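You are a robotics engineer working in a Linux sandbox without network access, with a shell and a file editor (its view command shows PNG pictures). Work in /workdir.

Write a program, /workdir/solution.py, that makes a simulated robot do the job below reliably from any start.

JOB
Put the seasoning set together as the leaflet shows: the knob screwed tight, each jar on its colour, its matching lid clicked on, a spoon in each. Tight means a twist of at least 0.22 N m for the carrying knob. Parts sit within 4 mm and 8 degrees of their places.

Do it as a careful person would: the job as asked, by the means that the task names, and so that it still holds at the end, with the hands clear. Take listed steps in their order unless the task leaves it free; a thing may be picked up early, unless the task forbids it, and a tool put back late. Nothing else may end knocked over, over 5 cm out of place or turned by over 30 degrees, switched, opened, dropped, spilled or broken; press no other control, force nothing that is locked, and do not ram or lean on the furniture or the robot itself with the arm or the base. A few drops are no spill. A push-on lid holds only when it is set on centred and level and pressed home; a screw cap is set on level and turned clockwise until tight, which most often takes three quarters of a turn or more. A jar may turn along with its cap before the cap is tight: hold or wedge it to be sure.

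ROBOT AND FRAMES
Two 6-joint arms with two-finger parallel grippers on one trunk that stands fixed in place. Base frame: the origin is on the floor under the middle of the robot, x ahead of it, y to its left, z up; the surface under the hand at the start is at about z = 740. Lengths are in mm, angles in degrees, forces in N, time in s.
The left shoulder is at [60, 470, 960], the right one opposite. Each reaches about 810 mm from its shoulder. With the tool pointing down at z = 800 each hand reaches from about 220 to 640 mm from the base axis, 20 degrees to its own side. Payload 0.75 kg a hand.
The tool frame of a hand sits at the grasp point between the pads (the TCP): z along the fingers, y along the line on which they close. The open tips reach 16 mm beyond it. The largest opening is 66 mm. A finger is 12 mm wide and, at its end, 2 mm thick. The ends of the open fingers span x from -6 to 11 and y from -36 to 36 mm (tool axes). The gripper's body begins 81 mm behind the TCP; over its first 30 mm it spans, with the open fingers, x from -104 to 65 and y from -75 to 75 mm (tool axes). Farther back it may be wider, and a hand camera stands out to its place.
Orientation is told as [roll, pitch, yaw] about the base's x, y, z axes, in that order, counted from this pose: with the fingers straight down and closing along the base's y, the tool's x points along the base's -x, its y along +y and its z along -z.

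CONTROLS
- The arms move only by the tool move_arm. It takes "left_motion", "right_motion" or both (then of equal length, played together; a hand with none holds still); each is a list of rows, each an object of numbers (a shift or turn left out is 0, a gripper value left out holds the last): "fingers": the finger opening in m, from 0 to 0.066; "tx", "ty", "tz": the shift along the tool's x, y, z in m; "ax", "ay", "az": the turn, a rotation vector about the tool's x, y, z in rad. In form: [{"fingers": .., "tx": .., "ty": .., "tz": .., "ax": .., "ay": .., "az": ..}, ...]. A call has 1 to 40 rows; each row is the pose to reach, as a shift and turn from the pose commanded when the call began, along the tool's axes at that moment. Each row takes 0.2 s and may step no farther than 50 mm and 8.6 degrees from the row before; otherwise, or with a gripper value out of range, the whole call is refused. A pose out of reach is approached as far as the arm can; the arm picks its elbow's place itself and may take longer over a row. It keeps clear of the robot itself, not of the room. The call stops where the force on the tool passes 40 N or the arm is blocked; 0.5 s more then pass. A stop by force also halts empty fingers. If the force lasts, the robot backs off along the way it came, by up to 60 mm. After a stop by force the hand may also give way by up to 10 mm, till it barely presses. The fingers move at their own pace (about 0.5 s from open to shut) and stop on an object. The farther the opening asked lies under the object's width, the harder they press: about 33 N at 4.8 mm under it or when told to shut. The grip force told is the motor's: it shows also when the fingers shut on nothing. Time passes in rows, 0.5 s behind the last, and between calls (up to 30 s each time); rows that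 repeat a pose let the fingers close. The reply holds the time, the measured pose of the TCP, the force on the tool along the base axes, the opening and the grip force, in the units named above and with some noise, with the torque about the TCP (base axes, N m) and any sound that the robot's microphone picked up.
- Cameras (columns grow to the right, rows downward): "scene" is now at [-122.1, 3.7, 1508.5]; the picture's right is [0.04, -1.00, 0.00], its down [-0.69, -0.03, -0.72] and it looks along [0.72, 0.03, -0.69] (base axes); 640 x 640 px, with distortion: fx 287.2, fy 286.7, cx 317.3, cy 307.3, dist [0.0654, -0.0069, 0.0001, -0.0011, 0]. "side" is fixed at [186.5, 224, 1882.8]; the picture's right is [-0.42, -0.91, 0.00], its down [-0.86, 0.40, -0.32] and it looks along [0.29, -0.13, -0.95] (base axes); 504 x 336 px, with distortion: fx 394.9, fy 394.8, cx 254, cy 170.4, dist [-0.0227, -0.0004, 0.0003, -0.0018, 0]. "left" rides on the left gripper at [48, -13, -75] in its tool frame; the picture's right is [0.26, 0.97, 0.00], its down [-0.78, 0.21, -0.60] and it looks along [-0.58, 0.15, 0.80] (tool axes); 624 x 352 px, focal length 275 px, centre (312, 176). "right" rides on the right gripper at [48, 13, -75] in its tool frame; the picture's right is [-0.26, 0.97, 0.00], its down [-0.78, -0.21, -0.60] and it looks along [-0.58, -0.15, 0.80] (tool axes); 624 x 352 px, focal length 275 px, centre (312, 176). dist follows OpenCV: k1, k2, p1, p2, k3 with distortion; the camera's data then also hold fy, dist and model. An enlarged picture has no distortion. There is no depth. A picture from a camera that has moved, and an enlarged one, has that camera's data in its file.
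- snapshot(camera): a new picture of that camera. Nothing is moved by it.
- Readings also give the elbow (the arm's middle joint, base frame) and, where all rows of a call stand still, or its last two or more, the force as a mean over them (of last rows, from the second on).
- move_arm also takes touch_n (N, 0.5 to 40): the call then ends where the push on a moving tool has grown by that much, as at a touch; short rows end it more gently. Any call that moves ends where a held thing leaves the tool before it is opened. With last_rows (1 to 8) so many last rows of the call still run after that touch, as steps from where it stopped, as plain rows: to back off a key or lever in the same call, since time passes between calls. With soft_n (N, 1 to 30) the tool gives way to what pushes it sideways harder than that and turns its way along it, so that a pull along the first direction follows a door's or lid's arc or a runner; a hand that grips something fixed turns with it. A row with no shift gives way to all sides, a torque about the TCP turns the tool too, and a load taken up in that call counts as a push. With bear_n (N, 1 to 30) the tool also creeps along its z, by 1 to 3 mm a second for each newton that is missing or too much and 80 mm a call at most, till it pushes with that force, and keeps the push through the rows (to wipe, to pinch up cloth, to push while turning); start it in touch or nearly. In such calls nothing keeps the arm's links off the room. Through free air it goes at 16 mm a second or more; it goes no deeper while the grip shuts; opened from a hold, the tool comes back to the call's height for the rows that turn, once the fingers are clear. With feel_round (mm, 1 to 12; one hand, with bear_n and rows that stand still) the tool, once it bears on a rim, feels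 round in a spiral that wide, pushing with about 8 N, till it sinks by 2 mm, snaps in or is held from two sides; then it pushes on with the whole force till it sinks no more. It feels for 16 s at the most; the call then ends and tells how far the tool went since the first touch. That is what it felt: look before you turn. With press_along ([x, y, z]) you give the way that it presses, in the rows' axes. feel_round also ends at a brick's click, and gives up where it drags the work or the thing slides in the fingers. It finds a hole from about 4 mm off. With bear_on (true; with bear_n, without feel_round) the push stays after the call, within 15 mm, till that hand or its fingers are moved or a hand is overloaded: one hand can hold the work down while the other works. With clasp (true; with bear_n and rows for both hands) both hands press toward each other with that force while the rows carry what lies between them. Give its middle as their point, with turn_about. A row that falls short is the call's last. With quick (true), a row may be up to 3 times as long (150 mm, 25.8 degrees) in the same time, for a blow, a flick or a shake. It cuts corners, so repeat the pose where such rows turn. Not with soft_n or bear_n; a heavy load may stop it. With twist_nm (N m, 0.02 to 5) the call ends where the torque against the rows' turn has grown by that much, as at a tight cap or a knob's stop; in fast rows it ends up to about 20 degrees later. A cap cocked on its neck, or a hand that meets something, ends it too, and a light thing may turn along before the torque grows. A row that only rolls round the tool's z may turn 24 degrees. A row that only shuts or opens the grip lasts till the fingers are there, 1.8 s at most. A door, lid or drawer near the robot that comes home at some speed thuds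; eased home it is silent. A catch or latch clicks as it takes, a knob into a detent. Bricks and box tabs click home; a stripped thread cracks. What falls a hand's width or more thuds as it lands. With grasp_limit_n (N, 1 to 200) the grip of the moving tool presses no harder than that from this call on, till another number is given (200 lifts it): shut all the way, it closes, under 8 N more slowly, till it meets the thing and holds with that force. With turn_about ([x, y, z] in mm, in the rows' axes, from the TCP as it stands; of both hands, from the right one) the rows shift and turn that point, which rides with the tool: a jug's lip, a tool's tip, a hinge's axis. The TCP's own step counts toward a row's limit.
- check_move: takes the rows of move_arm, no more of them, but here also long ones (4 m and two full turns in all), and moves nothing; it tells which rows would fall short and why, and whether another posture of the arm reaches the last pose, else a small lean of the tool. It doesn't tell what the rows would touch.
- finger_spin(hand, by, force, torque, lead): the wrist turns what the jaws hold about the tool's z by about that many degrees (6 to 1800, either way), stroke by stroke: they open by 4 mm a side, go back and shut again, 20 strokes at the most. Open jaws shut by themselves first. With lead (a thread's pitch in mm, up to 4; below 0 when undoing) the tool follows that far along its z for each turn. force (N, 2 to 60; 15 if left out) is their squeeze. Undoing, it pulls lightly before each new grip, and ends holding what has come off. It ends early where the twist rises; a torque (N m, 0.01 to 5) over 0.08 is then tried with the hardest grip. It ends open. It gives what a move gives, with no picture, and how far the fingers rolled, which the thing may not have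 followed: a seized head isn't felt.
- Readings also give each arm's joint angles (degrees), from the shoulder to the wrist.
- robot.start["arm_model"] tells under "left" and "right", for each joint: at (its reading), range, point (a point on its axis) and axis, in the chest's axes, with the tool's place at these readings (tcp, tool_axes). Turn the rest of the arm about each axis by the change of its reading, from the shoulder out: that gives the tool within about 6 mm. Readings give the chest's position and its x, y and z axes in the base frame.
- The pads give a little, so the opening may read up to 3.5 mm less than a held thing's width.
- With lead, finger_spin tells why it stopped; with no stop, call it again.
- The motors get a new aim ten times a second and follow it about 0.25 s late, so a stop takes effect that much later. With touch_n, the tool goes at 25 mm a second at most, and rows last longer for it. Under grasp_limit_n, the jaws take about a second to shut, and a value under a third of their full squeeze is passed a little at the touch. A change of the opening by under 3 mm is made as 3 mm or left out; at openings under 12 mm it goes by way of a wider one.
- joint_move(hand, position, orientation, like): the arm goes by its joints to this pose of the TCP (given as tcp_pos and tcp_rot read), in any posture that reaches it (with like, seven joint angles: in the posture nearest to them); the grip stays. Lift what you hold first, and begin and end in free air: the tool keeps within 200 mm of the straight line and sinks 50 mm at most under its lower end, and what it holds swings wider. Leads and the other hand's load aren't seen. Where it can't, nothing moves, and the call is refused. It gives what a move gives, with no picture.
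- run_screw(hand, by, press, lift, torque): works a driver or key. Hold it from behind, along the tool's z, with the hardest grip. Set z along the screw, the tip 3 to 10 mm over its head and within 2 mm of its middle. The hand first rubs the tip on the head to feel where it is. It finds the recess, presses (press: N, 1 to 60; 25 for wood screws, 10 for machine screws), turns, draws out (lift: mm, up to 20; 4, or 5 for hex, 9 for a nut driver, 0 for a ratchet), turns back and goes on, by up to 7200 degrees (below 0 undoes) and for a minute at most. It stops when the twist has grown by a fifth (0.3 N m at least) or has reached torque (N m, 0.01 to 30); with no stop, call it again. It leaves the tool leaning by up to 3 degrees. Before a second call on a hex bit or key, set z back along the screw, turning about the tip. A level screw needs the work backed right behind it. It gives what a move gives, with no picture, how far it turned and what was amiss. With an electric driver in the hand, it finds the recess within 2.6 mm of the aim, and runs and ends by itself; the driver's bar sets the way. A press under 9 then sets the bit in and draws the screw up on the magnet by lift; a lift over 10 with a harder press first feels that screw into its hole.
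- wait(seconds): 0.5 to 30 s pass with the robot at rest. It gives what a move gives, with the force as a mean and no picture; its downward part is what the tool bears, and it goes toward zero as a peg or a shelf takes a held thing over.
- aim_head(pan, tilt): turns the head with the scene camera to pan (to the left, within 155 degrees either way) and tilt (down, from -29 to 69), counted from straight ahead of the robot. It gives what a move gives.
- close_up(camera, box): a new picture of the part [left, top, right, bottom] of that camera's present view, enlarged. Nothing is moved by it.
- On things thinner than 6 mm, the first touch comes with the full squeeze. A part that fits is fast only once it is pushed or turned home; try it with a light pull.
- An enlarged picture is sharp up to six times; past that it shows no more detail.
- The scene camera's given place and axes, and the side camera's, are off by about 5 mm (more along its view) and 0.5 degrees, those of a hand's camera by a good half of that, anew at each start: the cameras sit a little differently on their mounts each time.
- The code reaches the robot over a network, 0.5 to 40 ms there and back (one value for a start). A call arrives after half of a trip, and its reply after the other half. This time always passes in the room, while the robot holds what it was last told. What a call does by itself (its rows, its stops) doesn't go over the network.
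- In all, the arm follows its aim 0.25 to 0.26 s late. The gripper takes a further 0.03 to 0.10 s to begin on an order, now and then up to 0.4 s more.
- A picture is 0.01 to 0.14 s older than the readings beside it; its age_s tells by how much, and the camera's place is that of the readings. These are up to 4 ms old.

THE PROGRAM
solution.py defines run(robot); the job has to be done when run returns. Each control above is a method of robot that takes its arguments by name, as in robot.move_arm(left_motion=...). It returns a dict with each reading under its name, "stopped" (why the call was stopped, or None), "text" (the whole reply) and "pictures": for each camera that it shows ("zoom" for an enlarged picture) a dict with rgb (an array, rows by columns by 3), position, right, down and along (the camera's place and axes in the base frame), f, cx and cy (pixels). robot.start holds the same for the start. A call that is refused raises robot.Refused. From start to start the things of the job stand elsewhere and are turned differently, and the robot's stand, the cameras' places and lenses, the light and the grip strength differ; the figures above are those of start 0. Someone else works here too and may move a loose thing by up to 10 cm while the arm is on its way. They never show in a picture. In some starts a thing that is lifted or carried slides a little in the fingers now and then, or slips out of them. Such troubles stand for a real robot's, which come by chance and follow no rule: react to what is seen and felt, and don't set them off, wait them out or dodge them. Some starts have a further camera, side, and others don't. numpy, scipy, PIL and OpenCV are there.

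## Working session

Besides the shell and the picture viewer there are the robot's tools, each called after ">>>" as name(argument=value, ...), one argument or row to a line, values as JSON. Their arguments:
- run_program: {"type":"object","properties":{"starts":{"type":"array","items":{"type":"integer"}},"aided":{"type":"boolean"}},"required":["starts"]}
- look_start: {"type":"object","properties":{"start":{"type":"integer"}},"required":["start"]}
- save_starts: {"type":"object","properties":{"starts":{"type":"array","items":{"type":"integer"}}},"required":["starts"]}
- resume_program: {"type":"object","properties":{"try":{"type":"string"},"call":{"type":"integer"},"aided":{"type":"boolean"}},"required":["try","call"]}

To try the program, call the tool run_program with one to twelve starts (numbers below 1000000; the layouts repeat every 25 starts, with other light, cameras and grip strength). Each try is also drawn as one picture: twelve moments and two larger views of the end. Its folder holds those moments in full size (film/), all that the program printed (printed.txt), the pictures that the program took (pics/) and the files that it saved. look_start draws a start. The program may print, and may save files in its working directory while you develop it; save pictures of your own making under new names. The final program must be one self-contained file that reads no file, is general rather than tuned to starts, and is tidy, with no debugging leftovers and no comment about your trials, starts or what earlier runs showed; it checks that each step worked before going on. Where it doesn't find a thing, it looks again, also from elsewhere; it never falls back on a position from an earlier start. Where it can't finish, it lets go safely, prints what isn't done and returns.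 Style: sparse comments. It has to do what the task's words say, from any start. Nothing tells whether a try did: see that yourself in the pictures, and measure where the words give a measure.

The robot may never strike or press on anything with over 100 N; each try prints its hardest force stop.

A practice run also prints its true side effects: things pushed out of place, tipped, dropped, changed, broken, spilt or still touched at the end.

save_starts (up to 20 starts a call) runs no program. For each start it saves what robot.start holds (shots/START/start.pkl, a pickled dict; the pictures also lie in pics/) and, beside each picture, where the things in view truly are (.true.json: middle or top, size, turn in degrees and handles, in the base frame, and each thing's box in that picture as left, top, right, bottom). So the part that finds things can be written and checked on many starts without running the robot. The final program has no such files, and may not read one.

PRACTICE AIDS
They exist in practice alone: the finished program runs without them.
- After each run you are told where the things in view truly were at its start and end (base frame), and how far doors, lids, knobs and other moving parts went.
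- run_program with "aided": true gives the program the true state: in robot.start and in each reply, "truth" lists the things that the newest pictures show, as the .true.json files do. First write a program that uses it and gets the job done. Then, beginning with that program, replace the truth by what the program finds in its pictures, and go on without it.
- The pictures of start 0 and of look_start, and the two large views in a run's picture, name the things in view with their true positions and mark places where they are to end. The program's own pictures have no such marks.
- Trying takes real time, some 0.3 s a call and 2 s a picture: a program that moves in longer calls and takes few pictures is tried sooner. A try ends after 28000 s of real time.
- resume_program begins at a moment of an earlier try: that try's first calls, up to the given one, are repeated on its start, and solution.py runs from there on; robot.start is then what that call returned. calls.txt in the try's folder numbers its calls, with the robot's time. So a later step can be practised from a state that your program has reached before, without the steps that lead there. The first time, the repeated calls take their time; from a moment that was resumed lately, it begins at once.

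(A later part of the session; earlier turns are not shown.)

```bash
cd /workdir && cat src/30_vision.py src/35_search.py
```

```text
# ---------------------------------------------------------------- pictures and model fitting

# Hue against the table, its half width, and the least strength.
HUES = {'red': (-2, 18, 0.2), 'yellow': (84, 14, 0.33), 'green': (142, 16, 0.17), 'blue': (-124, 18, 0.24),
        'wood': (57, 13, 0.1)}


def ramp(x, zero, one):
    return np.clip((x - zero) / (one - zero), 0, 1)


def blur(image, sigma):
    return cv2.GaussianBlur(image.astype(np.float32), (0, 0), sigma)


def sample(image, uv):
    count = np.size(uv) // 2
    rows = np.resize(np.asarray(uv, np.float32), (count // 1024 + 1, 1024, 2))
    out = cv2.remap(image, rows, None, cv2.INTER_LINEAR, borderMode=cv2.BORDER_CONSTANT)
    return out.reshape((-1,) + image.shape[2:])[:count].reshape(np.shape(uv)[:-1] + image.shape[2:])


def camera_pose(picture):
    axes = np.array([picture[k] for k in ('right', 'down', 'along')], float).T
    return pose(picture['position'], Rotation.from_matrix(axes).as_matrix())


def crop(uv, size, zoom):
    """The box, shaped like the picture and inside it, that holds these pixels."""
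    size = np.array(size)
    lo, hi = np.clip(uv.min(0), 0, size), np.clip(uv.max(0), 0, size)
    span = np.round(size * np.clip(((hi - lo) / size).max(), 1 / zoom, 1))
    corner = np.clip((lo + hi - span) // 2, 0, size - span)
    return [int(v) for v in np.r_[corner, corner + span]]


def mosaic(tiles, f=1200.0):
    """Joins enlarged parts of one camera's view into one picture."""
    corners = np.array([[(np.array(c) - (t['cx'], t['cy'])) * f / t['f'] for c in ((0, 0), t['rgb'].shape[1::-1])]
                        for t in tiles])
    lo = corners[:, 0].min(0)
    width, height = (corners[:, 1].max(0) - lo).astype(int)
    rgb = np.zeros((height, width, 3), np.uint8)
    for tile, corner in zip(tiles, corners[:, 0]):
        scale = f / tile['f']
        cv2.warpAffine(np.asarray(tile['rgb']), np.c_[np.eye(2) * scale, corner - lo + (scale - 1) / 2],
                       (width, height), rgb, cv2.INTER_LINEAR, cv2.BORDER_TRANSPARENT)
    return {'rgb': rgb, 'f': f, 'cx': -lo[0], 'cy': -lo[1]}


class View:
    """A picture, its camera's frame, and the gripper frames that may stand in the way."""

    def __init__(self, picture, camera, blockers=()):
        self.picture, self.rgb, self.camera, self.blockers = picture, np.asarray(picture['rgb']), camera, list(blockers)
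        self.f, self.centre = float(picture['f']), np.array([picture['cx'], picture['cy']], float) - 0.5
        self.size = np.array(self.rgb.shape[1::-1])

    def project(self, points):
        P = apply(inv(self.camera.world), points)
        return P[..., :2] / np.maximum(P[..., 2:], 1.0) * self.f + self.centre

    def inside(self, uv, margin=3):
        return np.all((uv >= margin) & (uv <= self.size - 1 - margin), axis=-1)

    def on_level(self, uv, z):
        T = self.camera.world
        xy = (np.asarray(uv, float) - self.centre) / self.f
        ray = xy @ T[:3, :2].T + T[:3, 2]
        return T[:3, 3] + ray * ((z - T[2, 3]) / np.minimum(ray[..., 2:], -1e-3))

    def scale(self, point):
        return self.f / norm(point - self.camera.pos)

    def tensor(self):
        """Colour structure tensor of the picture's relative contrast."""
        image = blur(self.rgb, 0.9)
        level = blur(image.mean(2), 3.0) + 35
        gx, gy = (cv2.Scharr(image, -1, 1 - k, k) / (32 * level[..., None]) for k in (0, 1))
        return np.dstack([(gx * gx).sum(2), (gx * gy).sum(2), (gy * gy).sum(2)])

    def colours(self):
        """How surely each pixel shows each colour, judged against the table near it."""
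        logs = np.log(blur(self.rgb, 0.8) + 6)
        tone = np.dstack([logs[..., 0] - logs[..., 1], logs[..., 1] - logs[..., 2], logs.mean(2)])
        size = tuple(self.size)
        small = cv2.resize(tone, (160, 160 * size[1] // size[0]), interpolation=cv2.INTER_NEAREST)
        grid = np.stack(np.meshgrid(*map(np.arange, small.shape[1::-1])), -1) * size[0] / 160
        points = self.on_level(grid, TABLE)
        clear = self.visible(points.reshape(-1, 3), ()).reshape(grid.shape[:2])
        likely = clear & np.all(np.abs(points[..., :2] - (500, 30)) < (300, 570), -1)
        tones = np.vstack([small[likely], tone[size[1] // 4, size[0] // 2]]) / (1, 1, 8)
        table = tones[::7][np.argmax(cKDTree(tones).query_ball_point(tones[::7], 0.04, return_length=True))] * (1, 1, 8)
        for spread, reach in ((0.06, 8), (0.045, 4), (0.04, 3)):
            weight = (np.exp(-0.5 * norm((small - table) / (spread, spread, 0.3)) ** 2) * likely)[..., None]
            table = (blur(small * weight, reach) + 0.02 * table) / (blur(weight, reach)[..., None] + 0.02)
        a, b, light = np.moveaxis(tone - cv2.resize(table.astype(np.float32), size), -1, 0)
        hue, vivid = np.arctan2(b, a) / DEG, np.hypot(a, b)
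        maps = {name: ramp(np.abs(wrap(hue - middle)), width + 8, width) * ramp(vivid, least, least + 0.15)
                for name, (middle, width, least) in HUES.items()}
        maps['painted'] = sum(maps[name] for name in COLOURS)
        maps['wood'] = maps['wood'] * (1 - maps['yellow'])
        maps['black'] = ramp(light, -0.55, -0.9) * ramp(vivid, 0.45, 0.3)
        maps['white'] = ramp(b, -0.02, -0.06) * ramp(vivid, 0.25, 0.18) * ramp(light, -0.7, -0.45)
        maps['table'] = ramp(vivid, 0.14, 0.1)
        maps['clear'] = cv2.resize(cv2.erode(clear.astype(np.float32), np.ones((3, 3))), size) * (self.rgb.max(2) > 0)
        return {name: (image * maps['clear']).astype(np.float32) for name, image in maps.items()}

    def visible(self, points, bodies, gap=0.35, glass=True):
        """Which points are in the picture and not behind one of the bodies or a gripper."""
        eye = self.camera.pos
        seen = self.inside(self.project(points), -40) & ((points - eye) @ self.camera.axis > 20)
        length, ray = norm(eye - points), unit(eye - points)
        for body in list(bodies) + self.blockers:
            shape, back = body.shape.opaque if glass else body.shape, inv(body.world)
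            start, way = apply(back, points), ray @ back[:3, :3].T
            with np.errstate(divide='ignore', invalid='ignore'):
                a, b = (shape.lo - 6 - start) / way, (shape.hi + 6 - start) / way
            near = np.maximum(np.fmin(a, b).max(1), 0.5)
            far = np.minimum(np.fmax(a, b).min(1), length - 25)
            i = np.flatnonzero(seen & (far > near))
            if len(i):
                steps = near[i, None] + (far - near)[i, None] * np.linspace(0, 1, 36) ** 1.5
                depth = shape.distance(start[i, None] + way[i, None] * steps[..., None]).min(1)
                seen[i] = depth > (1.0 if body in self.blockers else -gap)
        return seen


def across(tensor, normal):
    """Squared contrast across edges with this normal, less what runs the wrong way."""
    nx, ny = normal[..., 0], normal[..., 1]
    a = tensor[..., 0] * nx * nx + 2 * tensor[..., 1] * nx * ny + tensor[..., 2] * ny * ny
    return np.maximum(3 * a - 2 * (tensor[..., 0] + tensor[..., 2]), 0)


def trust(contrast2):
    return contrast2 / (contrast2 + 0.028 ** 2)


class Outline:
    """The edges of one body that one view should show."""

    def __init__(self, view, body, others=(), spacing=4.0):
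        self.view, self.body = view, body
        T = body.world
        step = spacing / view.scale(apply(T, body.shape.middle))
        points, tangents = body.shape.edges(apply(inv(T), view.camera.pos), max(step, 0.7))
        seen = view.visible(apply(T, points), {body, *others} - set(view.blockers))
        self.points, self.tangents = points[seen], tangents[seen]
        self.place()

    def place(self):
        T = self.body.world
        self.xyz = apply(T, self.points)
        self.uv = self.view.project(self.xyz)
        along = unit(self.view.project(apply(T, self.points + 0.1 * self.tangents)) - self.uv)
        self.normal = along[:, ::-1] * (1, -1)

    def find_edges(self, reach, keep=4):
        """For each point, the offsets and strengths of the best edges along its normal."""
        offsets = np.arange(-np.ceil(reach) - 1, np.ceil(reach) + 1.1, 0.5)
        uv = self.uv[:, None] + self.normal[:, None] * offsets[:, None]
        c = across(sample(self.view.tensor, uv), self.normal[:, None]) * self.view.inside(uv, 1)
        g = np.sqrt(c)
        left, mid, right = g[:, :-4], g[:, 2:-2], g[:, 4:]
        peak = (mid >= g[:, 1:-3]) & (mid > g[:, 3:-1]) & (left > 0) & (right > 0)
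        strength = np.where(peak, trust(c[:, 2:-2]), 0)
        fine = np.clip((right - left) / np.maximum(2 * (2 * mid - left - right), 1e-9), -0.5, 0.5)
        best = np.argsort(-strength, 1)[:, :keep]
        return np.take_along_axis(offsets[2:-2] + fine, best, 1), np.take_along_axis(strength, best, 1)

    def support(self, within=1.3):
        """The share of the outline that lies on an edge in the picture."""
        self.place()
        shown = self.view.inside(self.uv)
        if shown.sum() < 6:
            return 0.0
        offset, strength = self.find_edges(3)
        return float((np.minimum(2 * strength, 1) * (np.abs(offset) < within)).max(1)[shown].mean())

    def slope(self, frame):
        """Pixels that each point moves along its normal per twist of the frame."""
        sign = (frame in self.body.chain()) - (frame in self.view.camera.chain())
        C, T = self.view.camera.world, frame.world
        P = apply(inv(C), self.xyz)
        pull = np.c_[self.normal, -(self.normal * P[:, :2]).sum(1) / P[:, 2]] * (self.view.f / P[:, 2:])
        pull = pull @ C[:3, :3].T @ T[:3, :3]
        return sign * np.c_[pull, np.cross(apply(inv(T), self.xyz), pull)]


def support(outlines):
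    counts = [o.view.inside(o.uv).sum() for o in outlines]
    return np.average([o.support() for o in outlines], weights=counts) if sum(counts) else 0.0


def best_shift(outlines, radius):
    """The shift in the picture, within the radius, that lays these outlines best on its edges."""
    view = outlines[0].view
    uv, normal = np.vstack([o.uv for o in outlines]), np.vstack([o.normal for o in outlines])
    cell = max(1.0, radius / 24)
    n = int(np.ceil(radius / cell))
    sector = np.round(np.arctan2(normal[:, 1], normal[:, 0]) / (np.pi / 8)).astype(int) % 8
    grid = np.stack(np.meshgrid(np.arange(-n, n + 1), np.arange(-n, n + 1)), -1).reshape(-1, 2) * cell
    score = np.zeros(len(grid))
    lo = np.clip(uv.min(0) - 1.4 * radius - 12, 0, view.size - 2).astype(int)
    hi = np.clip(uv.max(0) + 1.4 * radius + 12, lo + 2, view.size).astype(int)
    tensor = view.tensor[lo[1]:hi[1], lo[0]:hi[0]]
    for k in np.unique(sector):
        edge = trust(across(tensor, np.array([np.cos(k * np.pi / 8), np.sin(k * np.pi / 8)], np.float32)))
        edge = blur(edge, 0.8 * cell + 0.4) - 0.7 * blur(edge, 3 * cell + 3)
        score += sample(edge, uv[sector == k, None] - lo + grid).sum(0)
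    score *= 1 - 0.3 * (norm(grid) / radius) ** 2
    return grid[np.argmax(np.where(norm(grid) <= radius, score, 0))]


def freedom(shift, turn):
    """Twists of one standard deviation along and about a frame's own axes."""
    return np.diag(np.r_[np.broadcast_to(shift, 3), np.broadcast_to(turn, 3) * DEG])


def fit(groups, free, others=()):
    """Moves the free frames until the bodies' edges lie on those in the pictures.

    groups: (view, bodies, search radius in mm); free: frame -> its likely twists as columns.
    Returns the outlines and each frame's remaining covariance.
    """
    frames = list(free)
    start = {f: f.T.copy() for f in frames}
    ends = np.cumsum([0] + [free[f].shape[1] for f in frames])
    spans = {f: slice(a, b) for f, a, b in zip(frames, ends, ends[1:])}
    u, hessian = np.zeros(ends[-1]), np.eye(ends[-1])
    others = {*others, *(b for _, bodies, _ in groups for b in bodies)}

    def trace():
        sets = [[Outline(view, b, others) for b in bodies] for view, bodies, _ in groups]
        return [[o for o in outlines if len(o.points)] for outlines in sets]

    def slopes(outline):
        return np.hstack([outline.slope(f) @ free[f] for f in frames])

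    def solve(J, target, weight):
        H = J.T @ (J * weight[:, None]) + np.eye(len(u))
        return np.linalg.solve(H, J.T @ (weight * target) - u), H

    def advance(step):
        u[:] += step
        for f in frames:
            f.T = start[f] @ from_twist(free[f] @ u[spans[f]])

    rough = []
    for (view, bodies, radius), outlines in zip(groups, trace()):
        if radius and outlines:
            shift = best_shift(outlines, max(3.0, radius * view.scale(outlines[0].xyz.mean(0))))
            rough += [(slopes(o), o.normal @ shift) for o in outlines]
    if rough:
        J, target = np.vstack([r[0] for r in rough]), np.concatenate([r[1] for r in rough])
        advance(solve(J, target, np.full(len(J), 0.003))[0])
    outlines = []
    for retrace, widths in ((1, (7, 5, 4)), (0, (4, 3, 2.2)), (1, (2.2, 1.6, 1.2)), (0, (1.2, 1.0, 1.0))):
        if retrace:
            outlines = sum(trace(), [])
        if not outlines:
            break
        for o in outlines:
            o.place()
        J = np.vstack([slopes(o) for o in outlines])
        offset, strength = (np.vstack(a) for a in zip(*[o.find_edges(2.5 * widths[0]) for o in outlines]))
        step = np.zeros(len(u))
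        for width in np.repeat(widths, 3):
            w = strength * np.exp(-0.5 * ((offset - (J @ step)[:, None]) / width) ** 2)
            total = w.sum(1) + 1e-9
            step, hessian = solve(J, (w * offset).sum(1) / total, total / (total + 0.3) / (2 * width ** 2))
        advance(step)
    spread = np.linalg.inv(hessian)
    return outlines, {f: free[f] @ spread[spans[f], spans[f]] @ free[f].T for f in frames}


# ---------------------------------------------------------------- finding things

AREA = np.array([[170.0, -590.0], [790.0, 610.0]])
FOUND, SURE = 0.44, 0.6


def shown(views, colour, points, others=(), alike=()):
    """The share of the points that show the colour, of those not behind the others nor before what is alike."""
    found = seen = 0
    for view in views:
        uv, sight = view.project(points), 1
        if others:
            sight = view.visible(points, others, -1.0) & view.visible(view.on_level(uv, TABLE), alike, -1.5)
        found = found + (sample(view.colours[colour], uv) * sight).sum(-1)
        seen = seen + (sample(view.colours['clear'], uv) * sight).sum(-1)
    return found / (seen + 0.15 * points.shape[-2])


def likeness(views, thing, T, others=()):
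    """How much more the thing's colours show on it than round it, were it at T."""
    total = 0
    for colour, shape in thing.looks.items():
        core, halo = (apply(T, points) for points in shape.core_and_halo())
        alike = [o for o in others if colour in o.looks or colour in COLOURS and o.kind == 'stand']
        total = total + shown(views, colour, core, others, alike) - 0.7 * shown(views, colour, halo, others, alike)
    return total / len(thing.looks)


def overlap(thing, others):
    """How deep the thing reaches into any of the others."""
    points = apply(thing.world, thing.shape.cloud(max(thing.shape.radius / 8, 2.0)))
    return -min([0.0] + [o.shape.distance(apply(inv(o.world), points)).min() for o in others
                         if norm(o.middle - thing.middle) < o.shape.radius + thing.shape.radius])


def refine(views, thing, others, shift=8.0, turn=None):
    """Fits a thing to the views, resting unless a turn is given; tells how well its edges and colours then agree."""
    views = [v for v in views if sample(v.colours['clear'], v.project(apply(thing.world, thing.shape.cloud(15.0)))).any()]
    free = {v.camera.parent: freedom(2.5, 0.1) for v in views[1:]}
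    free[thing] = thing.unturned(adjoint(pose(thing.shape.middle)) @ freedom(shift, turn)) if turn else thing.resting(shift)
    outlines, _ = fit([(v, [thing], shift) for v in views], free, others)
    faint = 0.75 if thing.kind == 'jar' else 1
    return float(np.sqrt(support(outlines) * max(likeness(views, thing, thing.world, others), 0) / faint))


def candidates(views, thing, stances, spots, step, others):
    """The few poses of the thing, in these stances on these spots, that its colours speak for most."""
    thing.T = stances[0]
    colour, shape = next(iter(thing.looks.items()))
    stances = shifted(stances, -apply(stances, shape.middle) * (1, 1, 0))
    probes = apply(stances[::len(stances) // 3 + 2], shape.core_and_halo()[0][:8])
    spots = spots[np.max([shown(views, colour, points + spots[:, None]) for points in probes], 0) > 0.2]
    poses = shifted(stances[:, None], spots)
    scores, poses = np.concatenate([likeness(views, thing, row) for row in poses]), poses.reshape(-1, 4, 4)
    marks = apply(poses, thing.shape.middle + np.outer((-0.3, 0.3), UP) * thing.shape.hi[2]).reshape(-1, 6)
    rough = []
    for _ in range(60):
        if scores.max(initial=0) < 0.1:
            break
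        i = np.argmax(scores)
        scores[norm(marks - marks[i]) < 4 * step] = 0
        thing.T = poses[i]
        if overlap(thing, others) < 4 + step / 2:
            rough.append((likeness(views, thing, thing.T, others) * thing.odds(), thing.T))
    rough.sort(key=lambda r: -r[0])
    return [T for score, T in rough[:5] if score > max(0.7 * rough[0][0], 0.05)]


def search(views, thing, others, surface):
    """Looks for the thing all over the table; leaves it at the best match and tells how good that is."""
    step = max(3.0, thing.shape.radius / 14)
    spots = np.stack(np.meshgrid(*(np.arange(a, b, step) for a, b in AREA.T), [TABLE]), -1).reshape(-1, 3)
    spots = spots[grown(surface, 12)[cells(spots)] > 0]
    for board in others:
        if board.kind in ('peg board', 'stand', 'guard') and thing.kind not in PERIODS:
            hi = board.shape.boxes[0][1]
            spots[np.all(np.abs(apply(inv(board.world), spots)[:, :2]) < hi[:2], 1), 2] = board.pos[2] + hi[2]
    best = 0.0, thing.T
    for way, stances in enumerate(thing.stances()):
        usual = way == 0 or thing.kind == 'spoon'
        for thing.T in candidates(views, thing, stances, spots, step, others) if usual or best[0] < SURE else ():
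            score = refine(views, thing, others, 1.5 * step) * (1 if usual else 0.85) * thing.odds()
            if score > best[0] and overlap(thing, others) < 5:
                best = score, thing.T
    score, thing.T = best
    return score


def settle(views, thing, others):
    """Finds how a thing near its supposed place stands, lies or leans; tells how good the match is."""
    stable, k = np.concatenate(thing.stances())[:, :3, :3], np.arange(201)
    turns = np.concatenate([stable, rot(2, 137.5 * k) @ rot(1, np.arccos(1 - k / 100) / DEG)])
    poses, each = pose(thing.middle, turns) @ pose(-thing.shape.middle), np.arange(len(turns))
    steps, rim = np.array(list(itertools.product((0, -1, 1), repeat=3))), thing.shape.cloud(6.0)
    for size in (16, 12, 8, 6, 4, 2, 2):
        trials, thing.T = shifted(poses[:, None], size * steps), poses[-1]
        sunk = TABLE - apply(poses, rim)[..., 2].min(1, keepdims=True) - size * steps[:, 2]
        scores = likeness(views, thing, trials) - 0.03 * np.maximum(sunk - 2, 0) - 0.001 * np.abs(sunk)
        poses, scores = trials[each, scores.argmax(1)], scores.max(1)
    tool, results = views[1].camera.parent, []
    last, scores[0] = tool.T, 1
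    for k in range(70):
        if k >= 30 and max(r[0] for r in results) > SURE:
            break
        among = (each < len(stable)) == (k < 18)
        i = np.argmax(np.where(among, scores, -2))
        if scores[i] > -1:
            thing.T, tool.T = poses[i], last
            scores[among & (angle_between(turns[:, :, 2], thing.axis) < 22)] = -1
            for shift in (5, 2):
                score = refine(views, thing, others, shift, 2 * shift)
            sunk = TABLE - apply(thing.T, rim)[:, 2].min()
            leaning = np.abs(np.arccos(stable[:, 2, 2]) / DEG - angle_between(thing.axis, UP)).min() > 10
            score -= 0.02 * max(sunk - 4, 0) + 0.02 * max(overlap(thing, others) - 4, 0) + 0.06 * leaning
            score += 0.04 * thing.upright - 0.003 * np.clip(-sunk - 8, 0, 20)
            results.append((score, thing.T))
    score, thing.T = max(results, key=lambda r: r[0])
    if thing.axis[2] > 0.98 and thing.pos[2] < TABLE + 4 and thing.kind != 'spoon':
        thing.T = flat(*thing.middle[:2])
    return score
```

```bash
cd /workdir && cat src/40_arm.py src/50_room.py
```

```text
# ---------------------------------------------------------------- the arms

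UPPER_ARM, FOREARM, HAND, ELBOW_BEND = 305.9, 300.0, 199.7, 11.31
LOWEST, HIGHEST = np.array([[-100, -98, 28, -125, 11, -168], [100, 68.5, 165, 125, 121, 168]], float)
SAG = np.array([0, 0.118, 0.086, 0.6, 0.38, 0])           # degrees per N m of the arm's own weight
GIVE = np.array([0, 0.27, 0.25, 2.0, 1.0, 0])             # degrees per N m of a load
FRICTION = np.array([0.13, 0.65, 0.33, 0.1, 0.15, 0.18])  # degrees by which a joint trails its aim
TOOL_DOWN = np.diag([-1.0, 1.0, -1.0])
WIDE = 66.0


class Mishap(Exception):
    """A step that did not work and may be tried again."""


def eased(count):
    """Fractions of a way that start and end gently, about `count` at full pace."""
    steps = np.ones(int(np.ceil(max(count - 1, 0))) + 2)
    steps[[0, -1]] = 0.6, 0.4
    return np.cumsum(steps) / steps.sum()


def gripper_points(width):
    return np.vstack([PALM.cloud(10.0)] + [FINGERS[s].cloud(6.0) + (0, s * width / 2, 0) for s in FINGERS])


class Arm:
    """One arm. Its joints q are the true ones: the readings plus calibrated offsets."""

    def __init__(self, robot, side):
        self.robot, self.side, self.sign = robot, side, 1 if side == 'left' else -1
        self.shoulder = np.array([60, 470 * self.sign, 960.0])
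        self.offset, self.bias, self.way, self.load = np.zeros(6), np.zeros(6), np.zeros(6), 0.0
        self.tool, self.held, self.hold, self.parked, self.clicked = Frame(pose()), None, None, False, False
        self.fingers = {s: Frame(pose(), self.tool, FINGERS[s]) for s in FINGERS}
        self.body = [Frame(pose(), self.tool, PALM), *self.fingers.values()]
        self.read(robot.start)
        self.mount = inv(self.tool.T) @ camera_pose(robot.start['pictures'][side])
        self.camera = Frame(self.mount.copy(), self.tool)
        self.resume()

    def links(self, q):
        """The tool's pose, the joints' axes, the wrist and the elbow."""
        A = rot(2, q[..., 0])
        B = A @ rot(1, q[..., 1] + q[..., 2])
        C = B @ rot(2, q[..., 3])
        R = C @ rot(1, q[..., 4]) @ rot(2, q[..., 5])
        elbow = self.shoulder + (A @ rot(1, q[..., 1] + ELBOW_BEND))[..., 2] * UPPER_ARM
        wrist = elbow + B[..., 2] * FOREARM
        axes = A[..., 2], A[..., 1], A[..., 1], B[..., 2], C[..., 1], R[..., 2]
        return pose(wrist + R[..., 2] * HAND, R), axes, wrist, elbow

    def radial(self, points):
        return norm((points - self.shoulder)[..., :2])

    def fk(self, q):
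        return self.links(q)[0]

    def ik(self, T, stretch=605.5):
        R = T[..., :3, :3]
        w = T[..., :3, 3] - R[..., 2] * HAND - self.shoulder
        d = np.clip(norm(w), np.abs(w[..., 2]) + 20, stretch)
        bend = np.arccos(np.clip((d * d - UPPER_ARM ** 2 - FOREARM ** 2) / (2 * UPPER_ARM * FOREARM), -1, 1))
        lean = np.arccos(w[..., 2] / d) - np.arctan2(FOREARM * np.sin(bend), UPPER_ARM + FOREARM * np.cos(bend))
        M = (rot(2, heading(w)) @ rot(1, (lean + bend) / DEG)).swapaxes(-1, -2) @ R
        return np.stack([heading(w), lean / DEG - ELBOW_BEND, bend / DEG + ELBOW_BEND, heading(M[..., 2]),
                         np.arccos(np.clip(M[..., 2, 2], -1, 1)) / DEG,
                         np.arctan2(M[..., 2, 1], -M[..., 2, 0]) / DEG], -1)

    def reaches(self, T):
        q, wrist = self.ik(T), apply(T, (0, 0, -HAND))
        clear_of_head = (wrist[..., 0] > 170) | (self.sign * wrist[..., 1] > 300)
        return np.all((q > LOWEST) & (q < HIGHEST), -1) & clear_of_head

    def droop(self, q):
        T, axes, wrist, elbow = self.links(q)
        pivots = self.shoulder, self.shoulder, elbow, wrist, wrist, wrist

        def torques(point):
            return np.array([np.cross(UP, point - pivot) @ axis for pivot, axis in zip(pivots, axes)]) * 9.81e-3

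        own = 0.9 * (torques(elbow) + torques(wrist)) * (0, 1, 1, 0, 0, 0) + 0.8 * torques(apply(T, (-8, 0, -100)))
        return SAG * own + GIVE * self.load * torques(T[:3, 3])

    def read(self, reply):
        roll, pitch, yaw = reply[self.side + '_tcp_rot']
        reading = pose(reply[self.side + '_tcp_pos'], rot(2, yaw) @ rot(1, pitch) @ rot(0, roll) @ TOOL_DOWN)
        self.q = self.ik(reading, 605.9) + self.offset
        self.tool.T = self.fk(self.q)
        self.width, self.twist = reply[self.side + '_gripper_width'], -reading[:3, 2] @ reply[self.side + '_ft_torque']
        self.clicked |= any(sound in str(reply.get('heard')) for sound in ('click', 'snap'))
        for s, finger in self.fingers.items():
            finger.T = pose((0, s * self.width / 2, 0))
        return reply

    def adjust(self, offset):
        change, self.offset = offset - self.offset, offset
        self.q, self.goal, self.wish = self.q + change, self.goal + change, self.wish + change
        self.tool.T = self.fk(self.q)

    def aim_for(self, q):
        return self.fk(q - self.offset - self.droop(q) + FRICTION * self.way + self.bias)

    def resume(self):
        """Takes up from where the arm stands, after a call that left its command unknown."""
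        self.goal, self.wish, self.synced = self.q, self.q + self.bias, False
        self.aim = self.aim_for(self.q)

    def sync(self):
        """Makes the robot's commanded pose known again by an absolute move."""
        aim = self.aim_for(self.goal)
        turn = Rotation.from_matrix(aim[:3, :3] @ TOOL_DOWN).as_euler('xyz', degrees=True)
        like = np.insert(self.goal * [-self.sign, 1, 1, -self.sign, 1, -self.sign], 2, 0)
        try:
            self.read(self.robot.joint_move(hand=self.side, position=aim[:3, 3].tolist(), orientation=turn.tolist(),
                                            like=like.tolist()))
            self.aim, self.synced = aim, True
        except self.robot.Refused:
            pass

    def send(self, aims, width=None, **options):
        rows = []
        for aim in aims:
            twist = to_twist(inv(self.aim) @ aim) * [1e-3, 1e-3, 1e-3, 1, 1, 1]
            rows.append(dict(zip(('tx', 'ty', 'tz', 'ax', 'ay', 'az'), twist.tolist())))
            if width is not None:
                rows[-1]['fingers'] = float(np.clip(width, 0, WIDE)) / 1000
        reply = self.read(self.robot.move_arm(**{self.side + '_motion': rows}, **options))
        self.aim, self.parked = aims[-1], False
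        if reply['stopped']:
            self.load = max(self.load, 0)
            self.resume()
        return reply

    def follow(self, path, width=None):
        """Runs through joint positions, aiming so as to make up for sag and friction."""
        aims = [self.aim]
        for q in path:
            change = q + self.bias - self.wish
            self.way = np.where(np.abs(change) > 0.015, np.sign(change), self.way)
            self.goal, self.wish, last = q, q + self.bias, aims[-1]
            step = to_twist(inv(last) @ self.aim_for(q))
            parts = int(max(norm(step[:3]) / 48, norm(step[3:]) / DEG / 8.3)) + 1
            aims += [last @ from_twist(step * (k + 1) / parts) for k in range(parts)]
        aims = aims[1:]
        while aims:
            count = next((k for k, aim in enumerate(aims[:40]) if norm(to_twist(inv(self.aim) @ aim)[3:]) > 2.7), 40)
            stopped = self.send(aims[:count], width)['stopped']
            if stopped or norm((self.aim_for(self.q) - self.aim)[:3, 3]) > 25:
                self.resume()
                self.sync()
                raise Mishap(f'the {self.side} arm did not get through: {stopped or "it fell short"}')
            aims = aims[count:]

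    def straight(self, q, end, pace=30.0):
        """Joint positions that lead the tool from q to a pose in a straight line."""
        start = self.fk(q)
        step = to_twist(inv(start) @ end)
        count = max(norm(step[:3]) / pace, norm(step[3:]) / DEG / (pace / 5))
        path = self.ik(np.array([start @ from_twist(step * s) for s in eased(count)]), 601)
        return list(np.clip(q + wrap(path - q), LOWEST - (9, 1, 9, 40, 99, 2), HIGHEST + (9, 1, 9, 40, 0, 2)))

    def swing(self, a, b):
        """Joint positions from a to b, each joint at an even pace."""
        poses = self.fk(np.linspace(a, b, 13))
        steps = np.array([to_twist(inv(p) @ r) for p, r in zip(poses, poses[1:])])
        count = 12 * max(norm(steps[:, :3]).max() / 42, norm(steps[:, 3:]).max() / DEG / 7.5, abs(b[2] - a[2]) / 100)
        return [a + (b - a) * s for s in eased(count * (1 + 3 * self.load))]

    def move(self, T, pace=30.0, width=None):
        self.follow(self.straight(self.goal, T, pace), width)

    def lift(self, by, pace=15.0, aside=0):
        self.move(shifted(self.fk(self.goal), by * UP + aside), pace)

    def roll(self, to, pace, **options):
        """Turns the last joint alone to that angle; tells why it stopped, if it did."""
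        turn = to - self.goal[5]
        aims = self.aim @ flat(0, 0, turn * eased(abs(turn) / pace), 0)
        self.goal, self.wish = self.goal + np.eye(6)[5] * turn, self.wish + np.eye(6)[5] * turn
        return self.send(aims, **options)['stopped']

    def press(self, force):
        """Pushes straight down by aiming beyond the goal as far as that force would bend the arm."""
        start, end, aims = self.load, -force / 9.81, []
        for self.load in start + (end - start) * eased(3 * abs(end - start)):
            aims.append(self.aim_for(self.goal))
        return self.send(aims)['stopped']

    def miss(self, point=(0, 0, 10)):
        return apply(self.tool.T, point) - apply(self.fk(self.goal), point)

    def trim(self, point=(0, 0, 10), gain=0.7):
        """Lets waist, shoulder and wrist make up, in the next move, for what the point now misses."""
        joints = [0, 1, 4]
        nudged = apply(self.fk(self.goal + np.eye(6)[joints]), point) - apply(self.fk(self.goal), point)
        change = np.linalg.solve(nudged @ nudged.T + 0.3 * np.eye(3), nudged @ -np.maximum(self.miss(point), (-9, -9, -3)))
        self.bias[joints] += np.clip(gain * change, -1.5, 1.5)

    def rest(self):
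        """Stops pressing: aims at where the tool is."""
        self.goal, self.wish, self.way = self.q, self.q + self.bias, np.zeros(6)
        self.follow([self.goal])

    def grip(self, width):
        self.send([self.aim], width)
        for _ in range(3):
            before = self.width
            if abs(before - width) < 2.5:
                break
            self.send([self.aim])
            if abs(self.width - before) < 0.4:
                break

    def view(self, points=None, zoom=2.5):
        """A picture from the hand camera, enlarged round the points if any are given."""
        if points is None:
            picture = self.robot.snapshot(camera=self.side)['pictures'][self.side]
        else:
            P = apply(inv(self.camera.world), points)
            box = crop(P[:, :2] / np.maximum(P[:, 2:], 20) * 275 + (312, 176), (624, 352), zoom)
            picture = self.robot.close_up(camera=self.side, box=box)['pictures']['zoom']
        return View(picture, self.camera, [*self.fingers.values(), *self.other.body])

    def view_from(self, T, picture=None):
        """A view that stays where it is, with the tool at T; blank if no picture is given."""
        tool = Frame(T.copy())
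        picture = picture or {'rgb': np.zeros((352, 624, 3)), 'f': 275, 'cx': 312, 'cy': 176}
        return View(picture, Frame(self.camera.T, tool), [Frame(f.T, tool, f.shape) for f in self.fingers.values()])

    def still(self):
        picture = self.view().picture
        return self.view_from(self.tool.T, picture)

    def outline(self, T, width, held=True):
        """Points on the gripper, the forearm and what is held, for these tool poses."""
        parts = [gripper_points(width)]
        if held and self.held:
            parts.append(apply(self.held.T, self.held.shape.cloud(7.0)))
        _, _, wrist, elbow = self.links(self.ik(T))
        line = wrist[..., None, :] + (elbow - wrist)[..., None, :] * np.linspace(0, 1, 16)[:, None]
        forearm = [line + corner for corner in itertools.product((-25, 25), (-25, 25), (-40, 30))]
        return np.concatenate([apply(T, np.vstack(parts)), line - 40 * UP] + forearm, -2)

    def gap(self, points):
        """How near each set of points comes to this arm, up to 40 mm."""
        tree = cKDTree(self.outline(self.tool.T, self.width))
        return np.minimum(tree.query(points, distance_upper_bound=40)[0].min(-1), 40)


# ---------------------------------------------------------------- room to move in

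CELL, CORNER, CELLS = 2.0, np.array([60.0, -800.0]), (440, 800)
MARGINS, TALLEST = np.array([0, 2, 4, 8, 12, 18, 26]), 250
GRID = np.dstack([CORNER + CELL * np.indices(CELLS).transpose(1, 2, 0), np.full(CELLS, TABLE)])
TRUNK = Frame(pose(), None, Shape().box((-200, -600, 700), (140, 600, 912)))
SURROUNDINGS = (200 * ((GRID[..., 0] > 820) | (np.abs(GRID[..., 1]) > 720)) + 175 * (GRID[..., 0] < 144)).astype(np.float32)


def cells(points):
    index = ((points[..., :2] - CORNER) / CELL + 0.5).astype(int)
    return np.clip(index[..., 0], 0, CELLS[0] - 1), np.clip(index[..., 1], 0, CELLS[1] - 1)


def grown(image, radius):
    size = 2 * int(round(radius)) + 1
    return cv2.dilate(image, cv2.getStructuringElement(cv2.MORPH_ELLIPSE, (size, size)))


def stamped(points):
    heights = np.zeros(CELLS, np.float32)
    np.maximum.at(heights, cells(points), (points[:, 2] - TABLE).astype(np.float32))
    return cv2.morphologyEx(heights, cv2.MORPH_CLOSE, np.ones((3, 3)))


def bare_table(view):
    """The largest table-coloured part of the picture that no sharp edge divides."""
    contrast = np.sqrt(blur(view.tensor[..., 0] + view.tensor[..., 2], 1.2))
    table = np.uint8((view.colours['table'] > 0.5) & (contrast < 0.012 + 1.5 * np.median(contrast)))
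    _, labels, stats, _ = cv2.connectedComponentsWithStats(cv2.erode(table, np.ones((5, 5))))
    return grown(np.float32(labels == np.argmax(np.r_[0, stats[1:, cv2.CC_STAT_AREA]])), 5)


def unexplained(clutter, things):
    """The clutter without the patches that lie close round these things."""
    count, patches = cv2.connectedComponents(np.uint8(clutter > 0))
    near = grown(stamped(np.vstack([apply(t.world, t.shape.cloud()) for t in things])), 20) > 0
    return clutter * np.isin(patches, [k for k in range(1, count) if near[patches == k].mean() < 0.85])


def empty(views, points):
    """Whether bare table shows through the points in any of the views."""
    return np.any([(sample(bare_table(v), v.project(points)) > 0.8) & ((points - v.camera.pos) @ v.camera.axis > 20)
                   for v in views], 0)


def carve(clutter, views, things):
    """Lowers the clutter to the greatest heights that the views allow."""
    heights, levels = clutter[::2, ::2].copy(), np.arange(0, TALLEST + 1, 10)
    odd = heights > 0
    above = empty(views, GRID[::2, ::2][odd][:, None] + levels[:, None] * UP)
    heights[odd] = np.minimum(heights[odd], np.where(above.any(1), levels[above.argmax(1)], TALLEST))
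    heights *= cv2.morphologyEx(np.uint8(heights > 0), cv2.MORPH_OPEN, np.ones((7, 7)))
    return unexplained(np.kron(heights, np.ones((2, 2), np.float32)), things)


def table_top(overview):
    bare = empty([overview], GRID)
    return cv2.fillConvexPoly(np.uint8(bare), cv2.convexHull(np.argwhere(bare)[:, ::-1].astype(np.int32)), 1)


def map_clutter(overview, views, things):
    """The heights of the unknown things on the table."""
    points = GRID[::2, ::2]
    odd = (sample(overview.colours['clear'], overview.project(points)) > 0.9) & ~empty([overview], points)
    odd &= cv2.erode(table_top(overview)[::2, ::2], np.ones((5, 5))) > 0
    odd[odd] = overview.visible(points[odd], things, -9.0, glass=False)
    return carve(np.kron(np.float32(TALLEST * odd), np.ones((2, 2), np.float32)), [overview, *views], things)


class Relief:
    """Heights above the table, grown by each of the margins. All below them counts as solid."""

    def __init__(self, heights):
        self.heights, layers = heights, []
        for margin, step in zip(MARGINS, np.diff(MARGINS, prepend=0)):
            heights = grown(heights, step / CELL)
            layers.append(np.where(heights > 0, heights + 0.8 * margin, 1.0) + TABLE)
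        self.layers = np.stack(layers, -1).astype(np.float32)

    def open(self, points):
        """Whether the points keep well away from everything, the table included."""
        return (self.clearance(points) >= 18) & (points[..., 2].min(-1) > TABLE + 17)

    def clearance(self, points):
        """The largest margin that each set of points keeps; below zero for a collision."""
        kept = (points[..., 2:] > self.layers[cells(points)]).all(-2).sum(-1)
        return np.r_[-5, MARGINS][kept]
```

```bash
cd /workdir && cat src/60_eyes.py
```

```text
# ---------------------------------------------------------------- getting about and keeping track of things

TURNS = np.arange(0, 360, 7.5)


def strain(q, load=0.0):
    """How awkward a posture is. With the elbow nearly straight, friction reads as a large force."""
    return (q[..., 5] / 130) ** 2 + (q[..., 3] / 70) ** 2 + (np.maximum(58 + 50 * load - q[..., 2], 0) / 14) ** 2


class Eyes:
    """Knows where the things and the obstacles are, and moves the hands between them."""

    def __init__(self, robot):
        self.robot = robot
        self.arms = self.left, self.right = Arm(robot, 'left'), Arm(robot, 'right')
        self.left.other, self.right.other = self.right, self.left
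        self.things, self.missing, self.wanted, self.head = [], [], (), None
        self.surface, self.clutter = np.zeros(CELLS, np.uint8), np.zeros(CELLS, np.float32)
        self.failures, self.random = 0, np.random.default_rng(0)

    def varied(self, cost):
        """Costs that are shaken more after each failure, so that a new try differs from the last."""
        return cost + min(self.failures, 3) * 1.2 * self.random.random(np.shape(cost))

    def others(self, thing):
        return [t for t in self.things if t is not thing]

    def holder(self, thing):
        return next((arm for arm in self.arms if arm.tool in thing.chain()), None)

    def heights(self, without=()):
        clouds = [apply(t.world, t.shape.cloud()) for t in self.things if not self.holder(t) and t not in without]
        return np.max([SURROUNDINGS, self.clutter, stamped(np.vstack(clouds + [np.zeros((1, 3))]))], 0)

    def relief(self, without=(), arm=None):
        heights = self.heights(without)
        if arm is not None and not arm.parked:
            heights = np.maximum(heights, grown(stamped(arm.outline(arm.tool.T, arm.width)), 8))
        return Relief(heights)

    def route(self, arm, T, width):
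        """The rise, swing and fall that lead to a pose over everything in the way, no higher than needed."""
        relief, ends = self.relief(), np.array([arm.goal, arm.ik(T, 601)])
        poses, routes = arm.fk(ends), []
        for level in [*np.arange(poses[:, 2, 3].min(), 1100, 15), 1100, 1150]:
            rise, fall = ([q] + (arm.straight(q, pose((*P[:2, 3], level), P[:3, :3])) if level > P[2, 3] + 1 else [])
                          for q, P in zip(ends, poses))
            swing = arm.swing(rise[-1], fall[-1])
            points = arm.outline(arm.fk(np.linspace(rise[-1], fall[-1], 2 * len(swing))), width)
            if relief.open(points).all() or level >= 1100:
                gaps = arm.other.gap(np.concatenate([arm.outline(arm.fk(np.array(rise + fall)), width), points]))
                routes.append((gaps.min() - min(gaps[0], gaps[len(rise)]), gaps.min(), rise[1:], swing, fall[-2::-1]))
                if routes[-1][0] > -3:
                    break
        loss, gap, *parts = max(routes, key=lambda r: r[0])
        if loss < -3 and gap < 15:
            raise Mishap(f'the {arm.other.side} arm is in the way')
        return parts

    def travel(self, arm, T, width=None):
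        rise, swing, fall = self.route(arm, T, max(arm.width, width or 0))
        arm.bias = np.zeros(6)
        if not arm.synced or width is not None and abs(width - arm.width) > 2:
            arm.follow(rise)
            rise = []
        if not arm.synced:
            arm.sync()
        arm.follow(rise + swing + fall, width)
        if norm(arm.miss()) > 11 + 20 * arm.load:
            arm.resume()
            raise Mishap(f'the {arm.side} arm did not arrive')

    def park(self, *arms):
        for arm in sorted(arms, key=lambda a: -a.tool.pos[2]):
            if not arm.parked:
                self.travel(arm, pose((300, 560 * arm.sign, 1040), TOOL_DOWN), None if arm.held else WIDE)
                arm.parked = True

    def viewpoints(self, arm, point, distance, tilts, spins=(0,)):
        """Poses from which the hand camera sees the point clear of the fingers, and their costs."""
        spot = apply(arm.camera.T, distance * unit((0, -0.33, 1)))
        grid = np.array(list(itertools.product(TURNS[::2], tilts, spins)), float)
        R = rot(2, grid[:, 0]) @ rot(1, 180 - grid[:, 1]) @ rot(2, grid[:, 2])
        poses = pose(point - R @ spot, R)
        poses = poses[arm.reaches(poses)]
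        poses = poses[self.relief(arm=arm.other).open(arm.outline(poses, WIDE))]
        return poses, strain(arm.ik(poses))

    def overview(self):
        """The whole work area, joined from enlarged pictures of the head camera."""
        self.park(*self.arms)
        if self.head is None:
            self.robot.aim_head(pan=0, tilt=45)
            picture = self.robot.snapshot(camera='scene')['pictures']['scene']
            self.head = Frame(camera_pose(picture))
            view = View(picture, self.head)
            uv = view.project(list(itertools.product((185, 810), (-590, 620), (TABLE, TABLE + 110))))
            lo, hi, side = np.maximum(uv.min(0), 0), np.minimum(uv.max(0), view.size), round(view.f / 2)
            columns, rows = (np.linspace(a, b - side, int(np.ceil((b - a - 8) / (side - 8)))) for a, b in zip(lo, hi))
            self.tiles = [[int(x), int(y), int(x) + side, int(y) + side] for x in columns for y in rows]
        tiles = [self.robot.close_up(camera='scene', box=box)['pictures']['zoom'] for box in self.tiles]
        return View(mosaic(tiles), self.head, [TRUNK])

    def group(self, thing):
        """The thing and all that it carries."""
        return [t for t in self.things if thing in t.chain()]

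    def lose(self, thing):
        for each in self.group(thing):
            each.attach(None)
            if not each.doubtful:
                each.doubtful, each.lost_at, each.not_at = True, each.middle, []
            self.things.remove(each)
            self.missing.append(each)

    def take_stock(self, view, needed=FOUND):
        """Searches the view for all that is missing."""
        absent = set()
        for thing in list(self.missing):
            last = thing.T
            score = 0 if thing.name in absent else search([view], thing, self.things, self.surface)
            if score > needed - (0.1 + 0.04 * min(self.failures, 2)) * (thing in self.wanted):
                self.missing.remove(thing)
                self.things.append(thing)
                if not thing.doubtful:
                    self.clutter = unexplained(self.clutter, [thing])
                thing.doubtful |= score < SURE or thing.upright == (thing.kind == 'spoon')
                self.note('found ' + thing.name, view, [Outline(view, thing, self.things)], thing.middle.round())
            else:
                thing.T = last
                absent.add(thing.name)

    def track(self, view, thing, reach=120):
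        """Follows a large thing, with all that it carries, that may have been pushed; tells how well it then fits."""
        last, results = thing.T, []
        for turn, radius in [(0, 8)] + [(turn, reach) for turn in (0, 9, -9, 18, -18, 27, -27, 36, -36, 45)]:
            thing.T = last @ flat(0, 0, turn, 0)
            for shift in (radius, 4):
                outlines, _ = fit([(view, self.group(thing), shift)], {thing: freedom((shift, shift, 0.5), (0.2, 0.2, 3))}, self.things)
            results.append((support(outlines), thing.T))
            if results[-1][0] > 0.6:
                break
        score, thing.T = max(results, key=lambda r: r[0])
        return score

    def survey(self):
        """Checks from the head that the loose things are where they were, and searches for those that are not."""
        view = self.overview()
        for thing in [t for t in self.things if t.parent is None]:
            last = thing.T
            if thing.kind in ('stand', 'rack', 'peg board'):
                self.track(view, thing)
            elif view.visible(apply(last, thing.shape.cloud(6.0)), self.others(thing)).mean() > 0.75:
                if refine([view], thing, self.others(thing)) < FOUND - 0.05:
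                    thing.T = last
                    self.lose(thing)
        self.take_stock(view)
        return view

    def hunt(self, things, overview, enough=any):
        """Searches with the hand cameras until enough of the things turn up, first where the head cannot see."""
        near = (grown(self.surface, 15) > 0) & (grown(self.heights(), 0) < 30)
        spots = GRID[::10, ::10][near[::10, ::10]] + 12 * UP
        spots = spots[np.all((spots[:, :2] > AREA[0]) & (spots[:, :2] < AREA[1]), 1)]
        worth = np.where(overview.visible(spots, self.things, -8.0), 0.01, 1.0)
        for thing in things:
            if thing.lost_at is not None:
                worth += 0.3 * (norm((spots - thing.lost_at)[:, :2]) < 110)
        close = norm(spots[:, None] - spots) < 90
        for _ in range(14):
            if enough(thing in self.things for thing in things):
                return
            i = np.argmax((close @ worth) * (worth > 0.3 * worth.max()))
            arm = min(self.arms, key=lambda a: a.radial(spots[i]))
            self.park(arm.other)
            poses, cost = self.viewpoints(arm, spots[i], 260, (0, 15, 30, 45), (-60, 0, 60))
            poses, cost = poses[np.argsort(cost)[:70]], np.sort(cost)[:70]
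            seen = [view.visible(spots[close[i]], self.things, -4.0) & view.inside(view.project(spots[close[i]]), 30)
                    for view in map(arm.view_from, poses)]
            if seen:
                best = np.argmax(np.dot(seen, worth[close[i]]) / (1 + 0.05 * cost))
                self.travel(arm, poses[best], WIDE)
                self.take_stock(arm.still(), FOUND + 0.05)
                worth[np.flatnonzero(close[i])[seen[best]]] *= 0.01
            worth[close[i]] *= 0.5

    def look_at(self, arm, thing, near=np.zeros((0, 4, 4))):
        """Brings the hand's camera to see the thing: from one of the near poses if they will do, else from a new side."""
        near = near[arm.reaches(near)]
        near = near[self.relief(arm=arm.other).open(arm.outline(near, WIDE))]
        poses, cost = self.viewpoints(arm, thing.middle, 210, (0, 15, 30, 45, 55), (-60, 0, 60))
        cost += 7 + 3 * poses[:, 2, 2] + 6 * ramp(norm((poses @ arm.camera.T)[:, :3, 3] - arm.camera.pos), 170, 60)
        best = np.argsort(cost)[:40]
        poses, cost = np.concatenate([near, poses[best]]), np.r_[0.1 * np.arange(len(near)), cost[best]]
        if not len(poses):
            raise Mishap(f'the {arm.side} hand cannot get a view of the {thing.name}')
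        points = apply(thing.world, thing.shape.cloud(thing.shape.radius / 3))
        seen = [(view.visible(points, self.others(thing), -1.0) & view.inside(view.project(points), 12)).mean()
                for view in map(arm.view_from, poses)]
        self.travel(arm, poses[np.argmin(self.varied(cost) + 14 * ramp(np.array(seen), 0.8, 0))], WIDE)

    def examine(self, thing):
        """Settles how a thing rests by looking at it closely from two sides."""
        arm, views = min(self.arms, key=lambda a: a.radial(thing.pos)), []
        self.park(arm.other)
        for _ in range(2):
            self.look_at(arm, thing)
            views.append(arm.still())
        if self.failures:
            self.clutter = carve(self.clutter, views, self.things)
        last = thing.T
        score = settle(views, thing, self.others(thing))
        for view in views:  #!
            self.note('examine ' + thing.name, view, [Outline(view, thing, self.things)], round(score, 2), thing.middle.round(), thing.axis.round(2))
        if score < FOUND - 0.03 * min(self.failures, 3):
            thing.T = last
            thing.not_at.append((thing.middle, max(score, 0) / SURE))
            self.lose(thing)
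            raise Mishap(f'the {thing.name} is not where it seemed to be')
        thing.doubtful = False

    def locate(self, *things):
        """One of these things, searched for if need be."""
        if not any(thing in self.things for thing in things):
            self.wanted = things
            self.hunt(things, self.survey())
        found = [thing for thing in things if thing in self.things]
        if not found:
            raise Mishap(f'the {things[0].name} is nowhere to be seen')
        return found

    def calibrate_camera(self, arm):
        """Finds where the camera sits on the hand from the look of the open fingers."""
        picture = self.robot.close_up(camera=arm.side, box=[170, 50, 454, 210])['pictures']['zoom']
        results = []
        for depth in (0, -3.5, 3.5, -7, 7):
            arm.camera.T = arm.mount @ pose((0, 0, depth))
            outlines, _ = fit([(View(picture, arm.camera), list(arm.fingers.values()), 6)],
                              {arm.camera: freedom((2.5, 2.5, 3.5), 0.2)})
            results.append((support(outlines), arm.camera.T))
        arm.camera.T = max(results, key=lambda r: r[0])[1]

    def solve_offsets(self, sightings, overview):
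        """Finds the joints' offsets from where the tools were seen to be, and shifts the scene to suit."""
        centre = flat(500, 0)
        prior = np.r_[np.tile((1, 1, 1, 3, 3, 3), 2), 10, 10, 1]

        def shift(x):
            return centre @ flat(*x[12:], 0) @ inv(centre)

        def misfit(x):
            rows = [x / prior]
            for arm, reading, view, whiten in sightings:
                tool = arm.fk(reading + (x[:6] if arm is self.left else x[6:12]))
                rows.append(whiten @ to_twist(inv(shift(x) @ view.camera.parent.T) @ tool))
            return np.concatenate(rows)

        x = least_squares(misfit, np.zeros(15), loss='soft_l1', f_scale=2).x
        for frame in self.things + [overview.camera] + [s[2].camera.parent for s in sightings]:
            frame.T = shift(x) @ frame.T
        self.left.adjust(x[:6])
        self.right.adjust(x[6:12])

    def calibrate_arms(self, stand, overview):
        """Looks at the things from several postures to learn the joints' offsets; returns the views."""
        sightings = []
        for arm in self.arms:
            self.park(arm.other)
            marks = sorted((t for t in self.things if t.kind in ('lid', 'guard', 'rack')), key=lambda t: arm.radial(t.pos))
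            poses, first = [], []
            for mark in [stand] + marks[:3 if arm is self.right else 2]:
                found, cost = self.viewpoints(arm, mark.pos + 25 * UP, 270, (0, 15, 30, 45), (-70, 0, 70))
                cost += 3 * (found[:, 2, 3] < TABLE + POST_TOP + 15)
                poses += list(found[np.argsort(cost)][np.sort(cost) < 3])
                first = first or len(poses)
            q, chosen = arm.ik(np.array(poses)) * (2, 1.5, 1.5, 1, 1, 0.7), [0]
            while len(chosen) < 7:
                chosen.append(np.argmax(norm(q[:first if len(chosen) < 4 else None, None] - q[chosen]).min(1)))
            for k, i in enumerate(chosen[:2] + sorted(chosen[2:], key=lambda i: q[i, 5] * np.sign(-q[chosen[1], 5]))):
                with contextlib.suppress(Mishap):
                    self.travel(arm, poses[i], WIDE)
                view = arm.still()
                tool, bodies = view.camera.parent, [stand] if k < 2 else self.things
                for radius in (50 if k < 2 else 20, 0):
                    outlines, spread = fit([(view, bodies, radius)], {tool: freedom(8, 3)}, self.things)
                self.note('calibrate', view, outlines)
                if support(outlines) > 0.5:
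                    whiten = np.linalg.inv(np.linalg.cholesky(2 * spread[tool] + freedom(0.8, 0.2) ** 2))
                    sightings.append((arm, arm.q - arm.offset, view, whiten))
                    self.solve_offsets(sightings, overview)
            if sum(s[0] is arm for s in sightings) < 5:
                raise Mishap(f'the things do not look right from the {arm.side} hand')
        views = [s[2] for s in sightings]
        fit([(view, self.things, 0) for view in views + [overview]],
            {self.head: freedom(4, 0.4), **{t: t.resting(3) for t in self.things}, **{v.camera.parent: freedom(2, 0.5) for v in views}})
        self.solve_offsets(sightings, overview)
        return views
```

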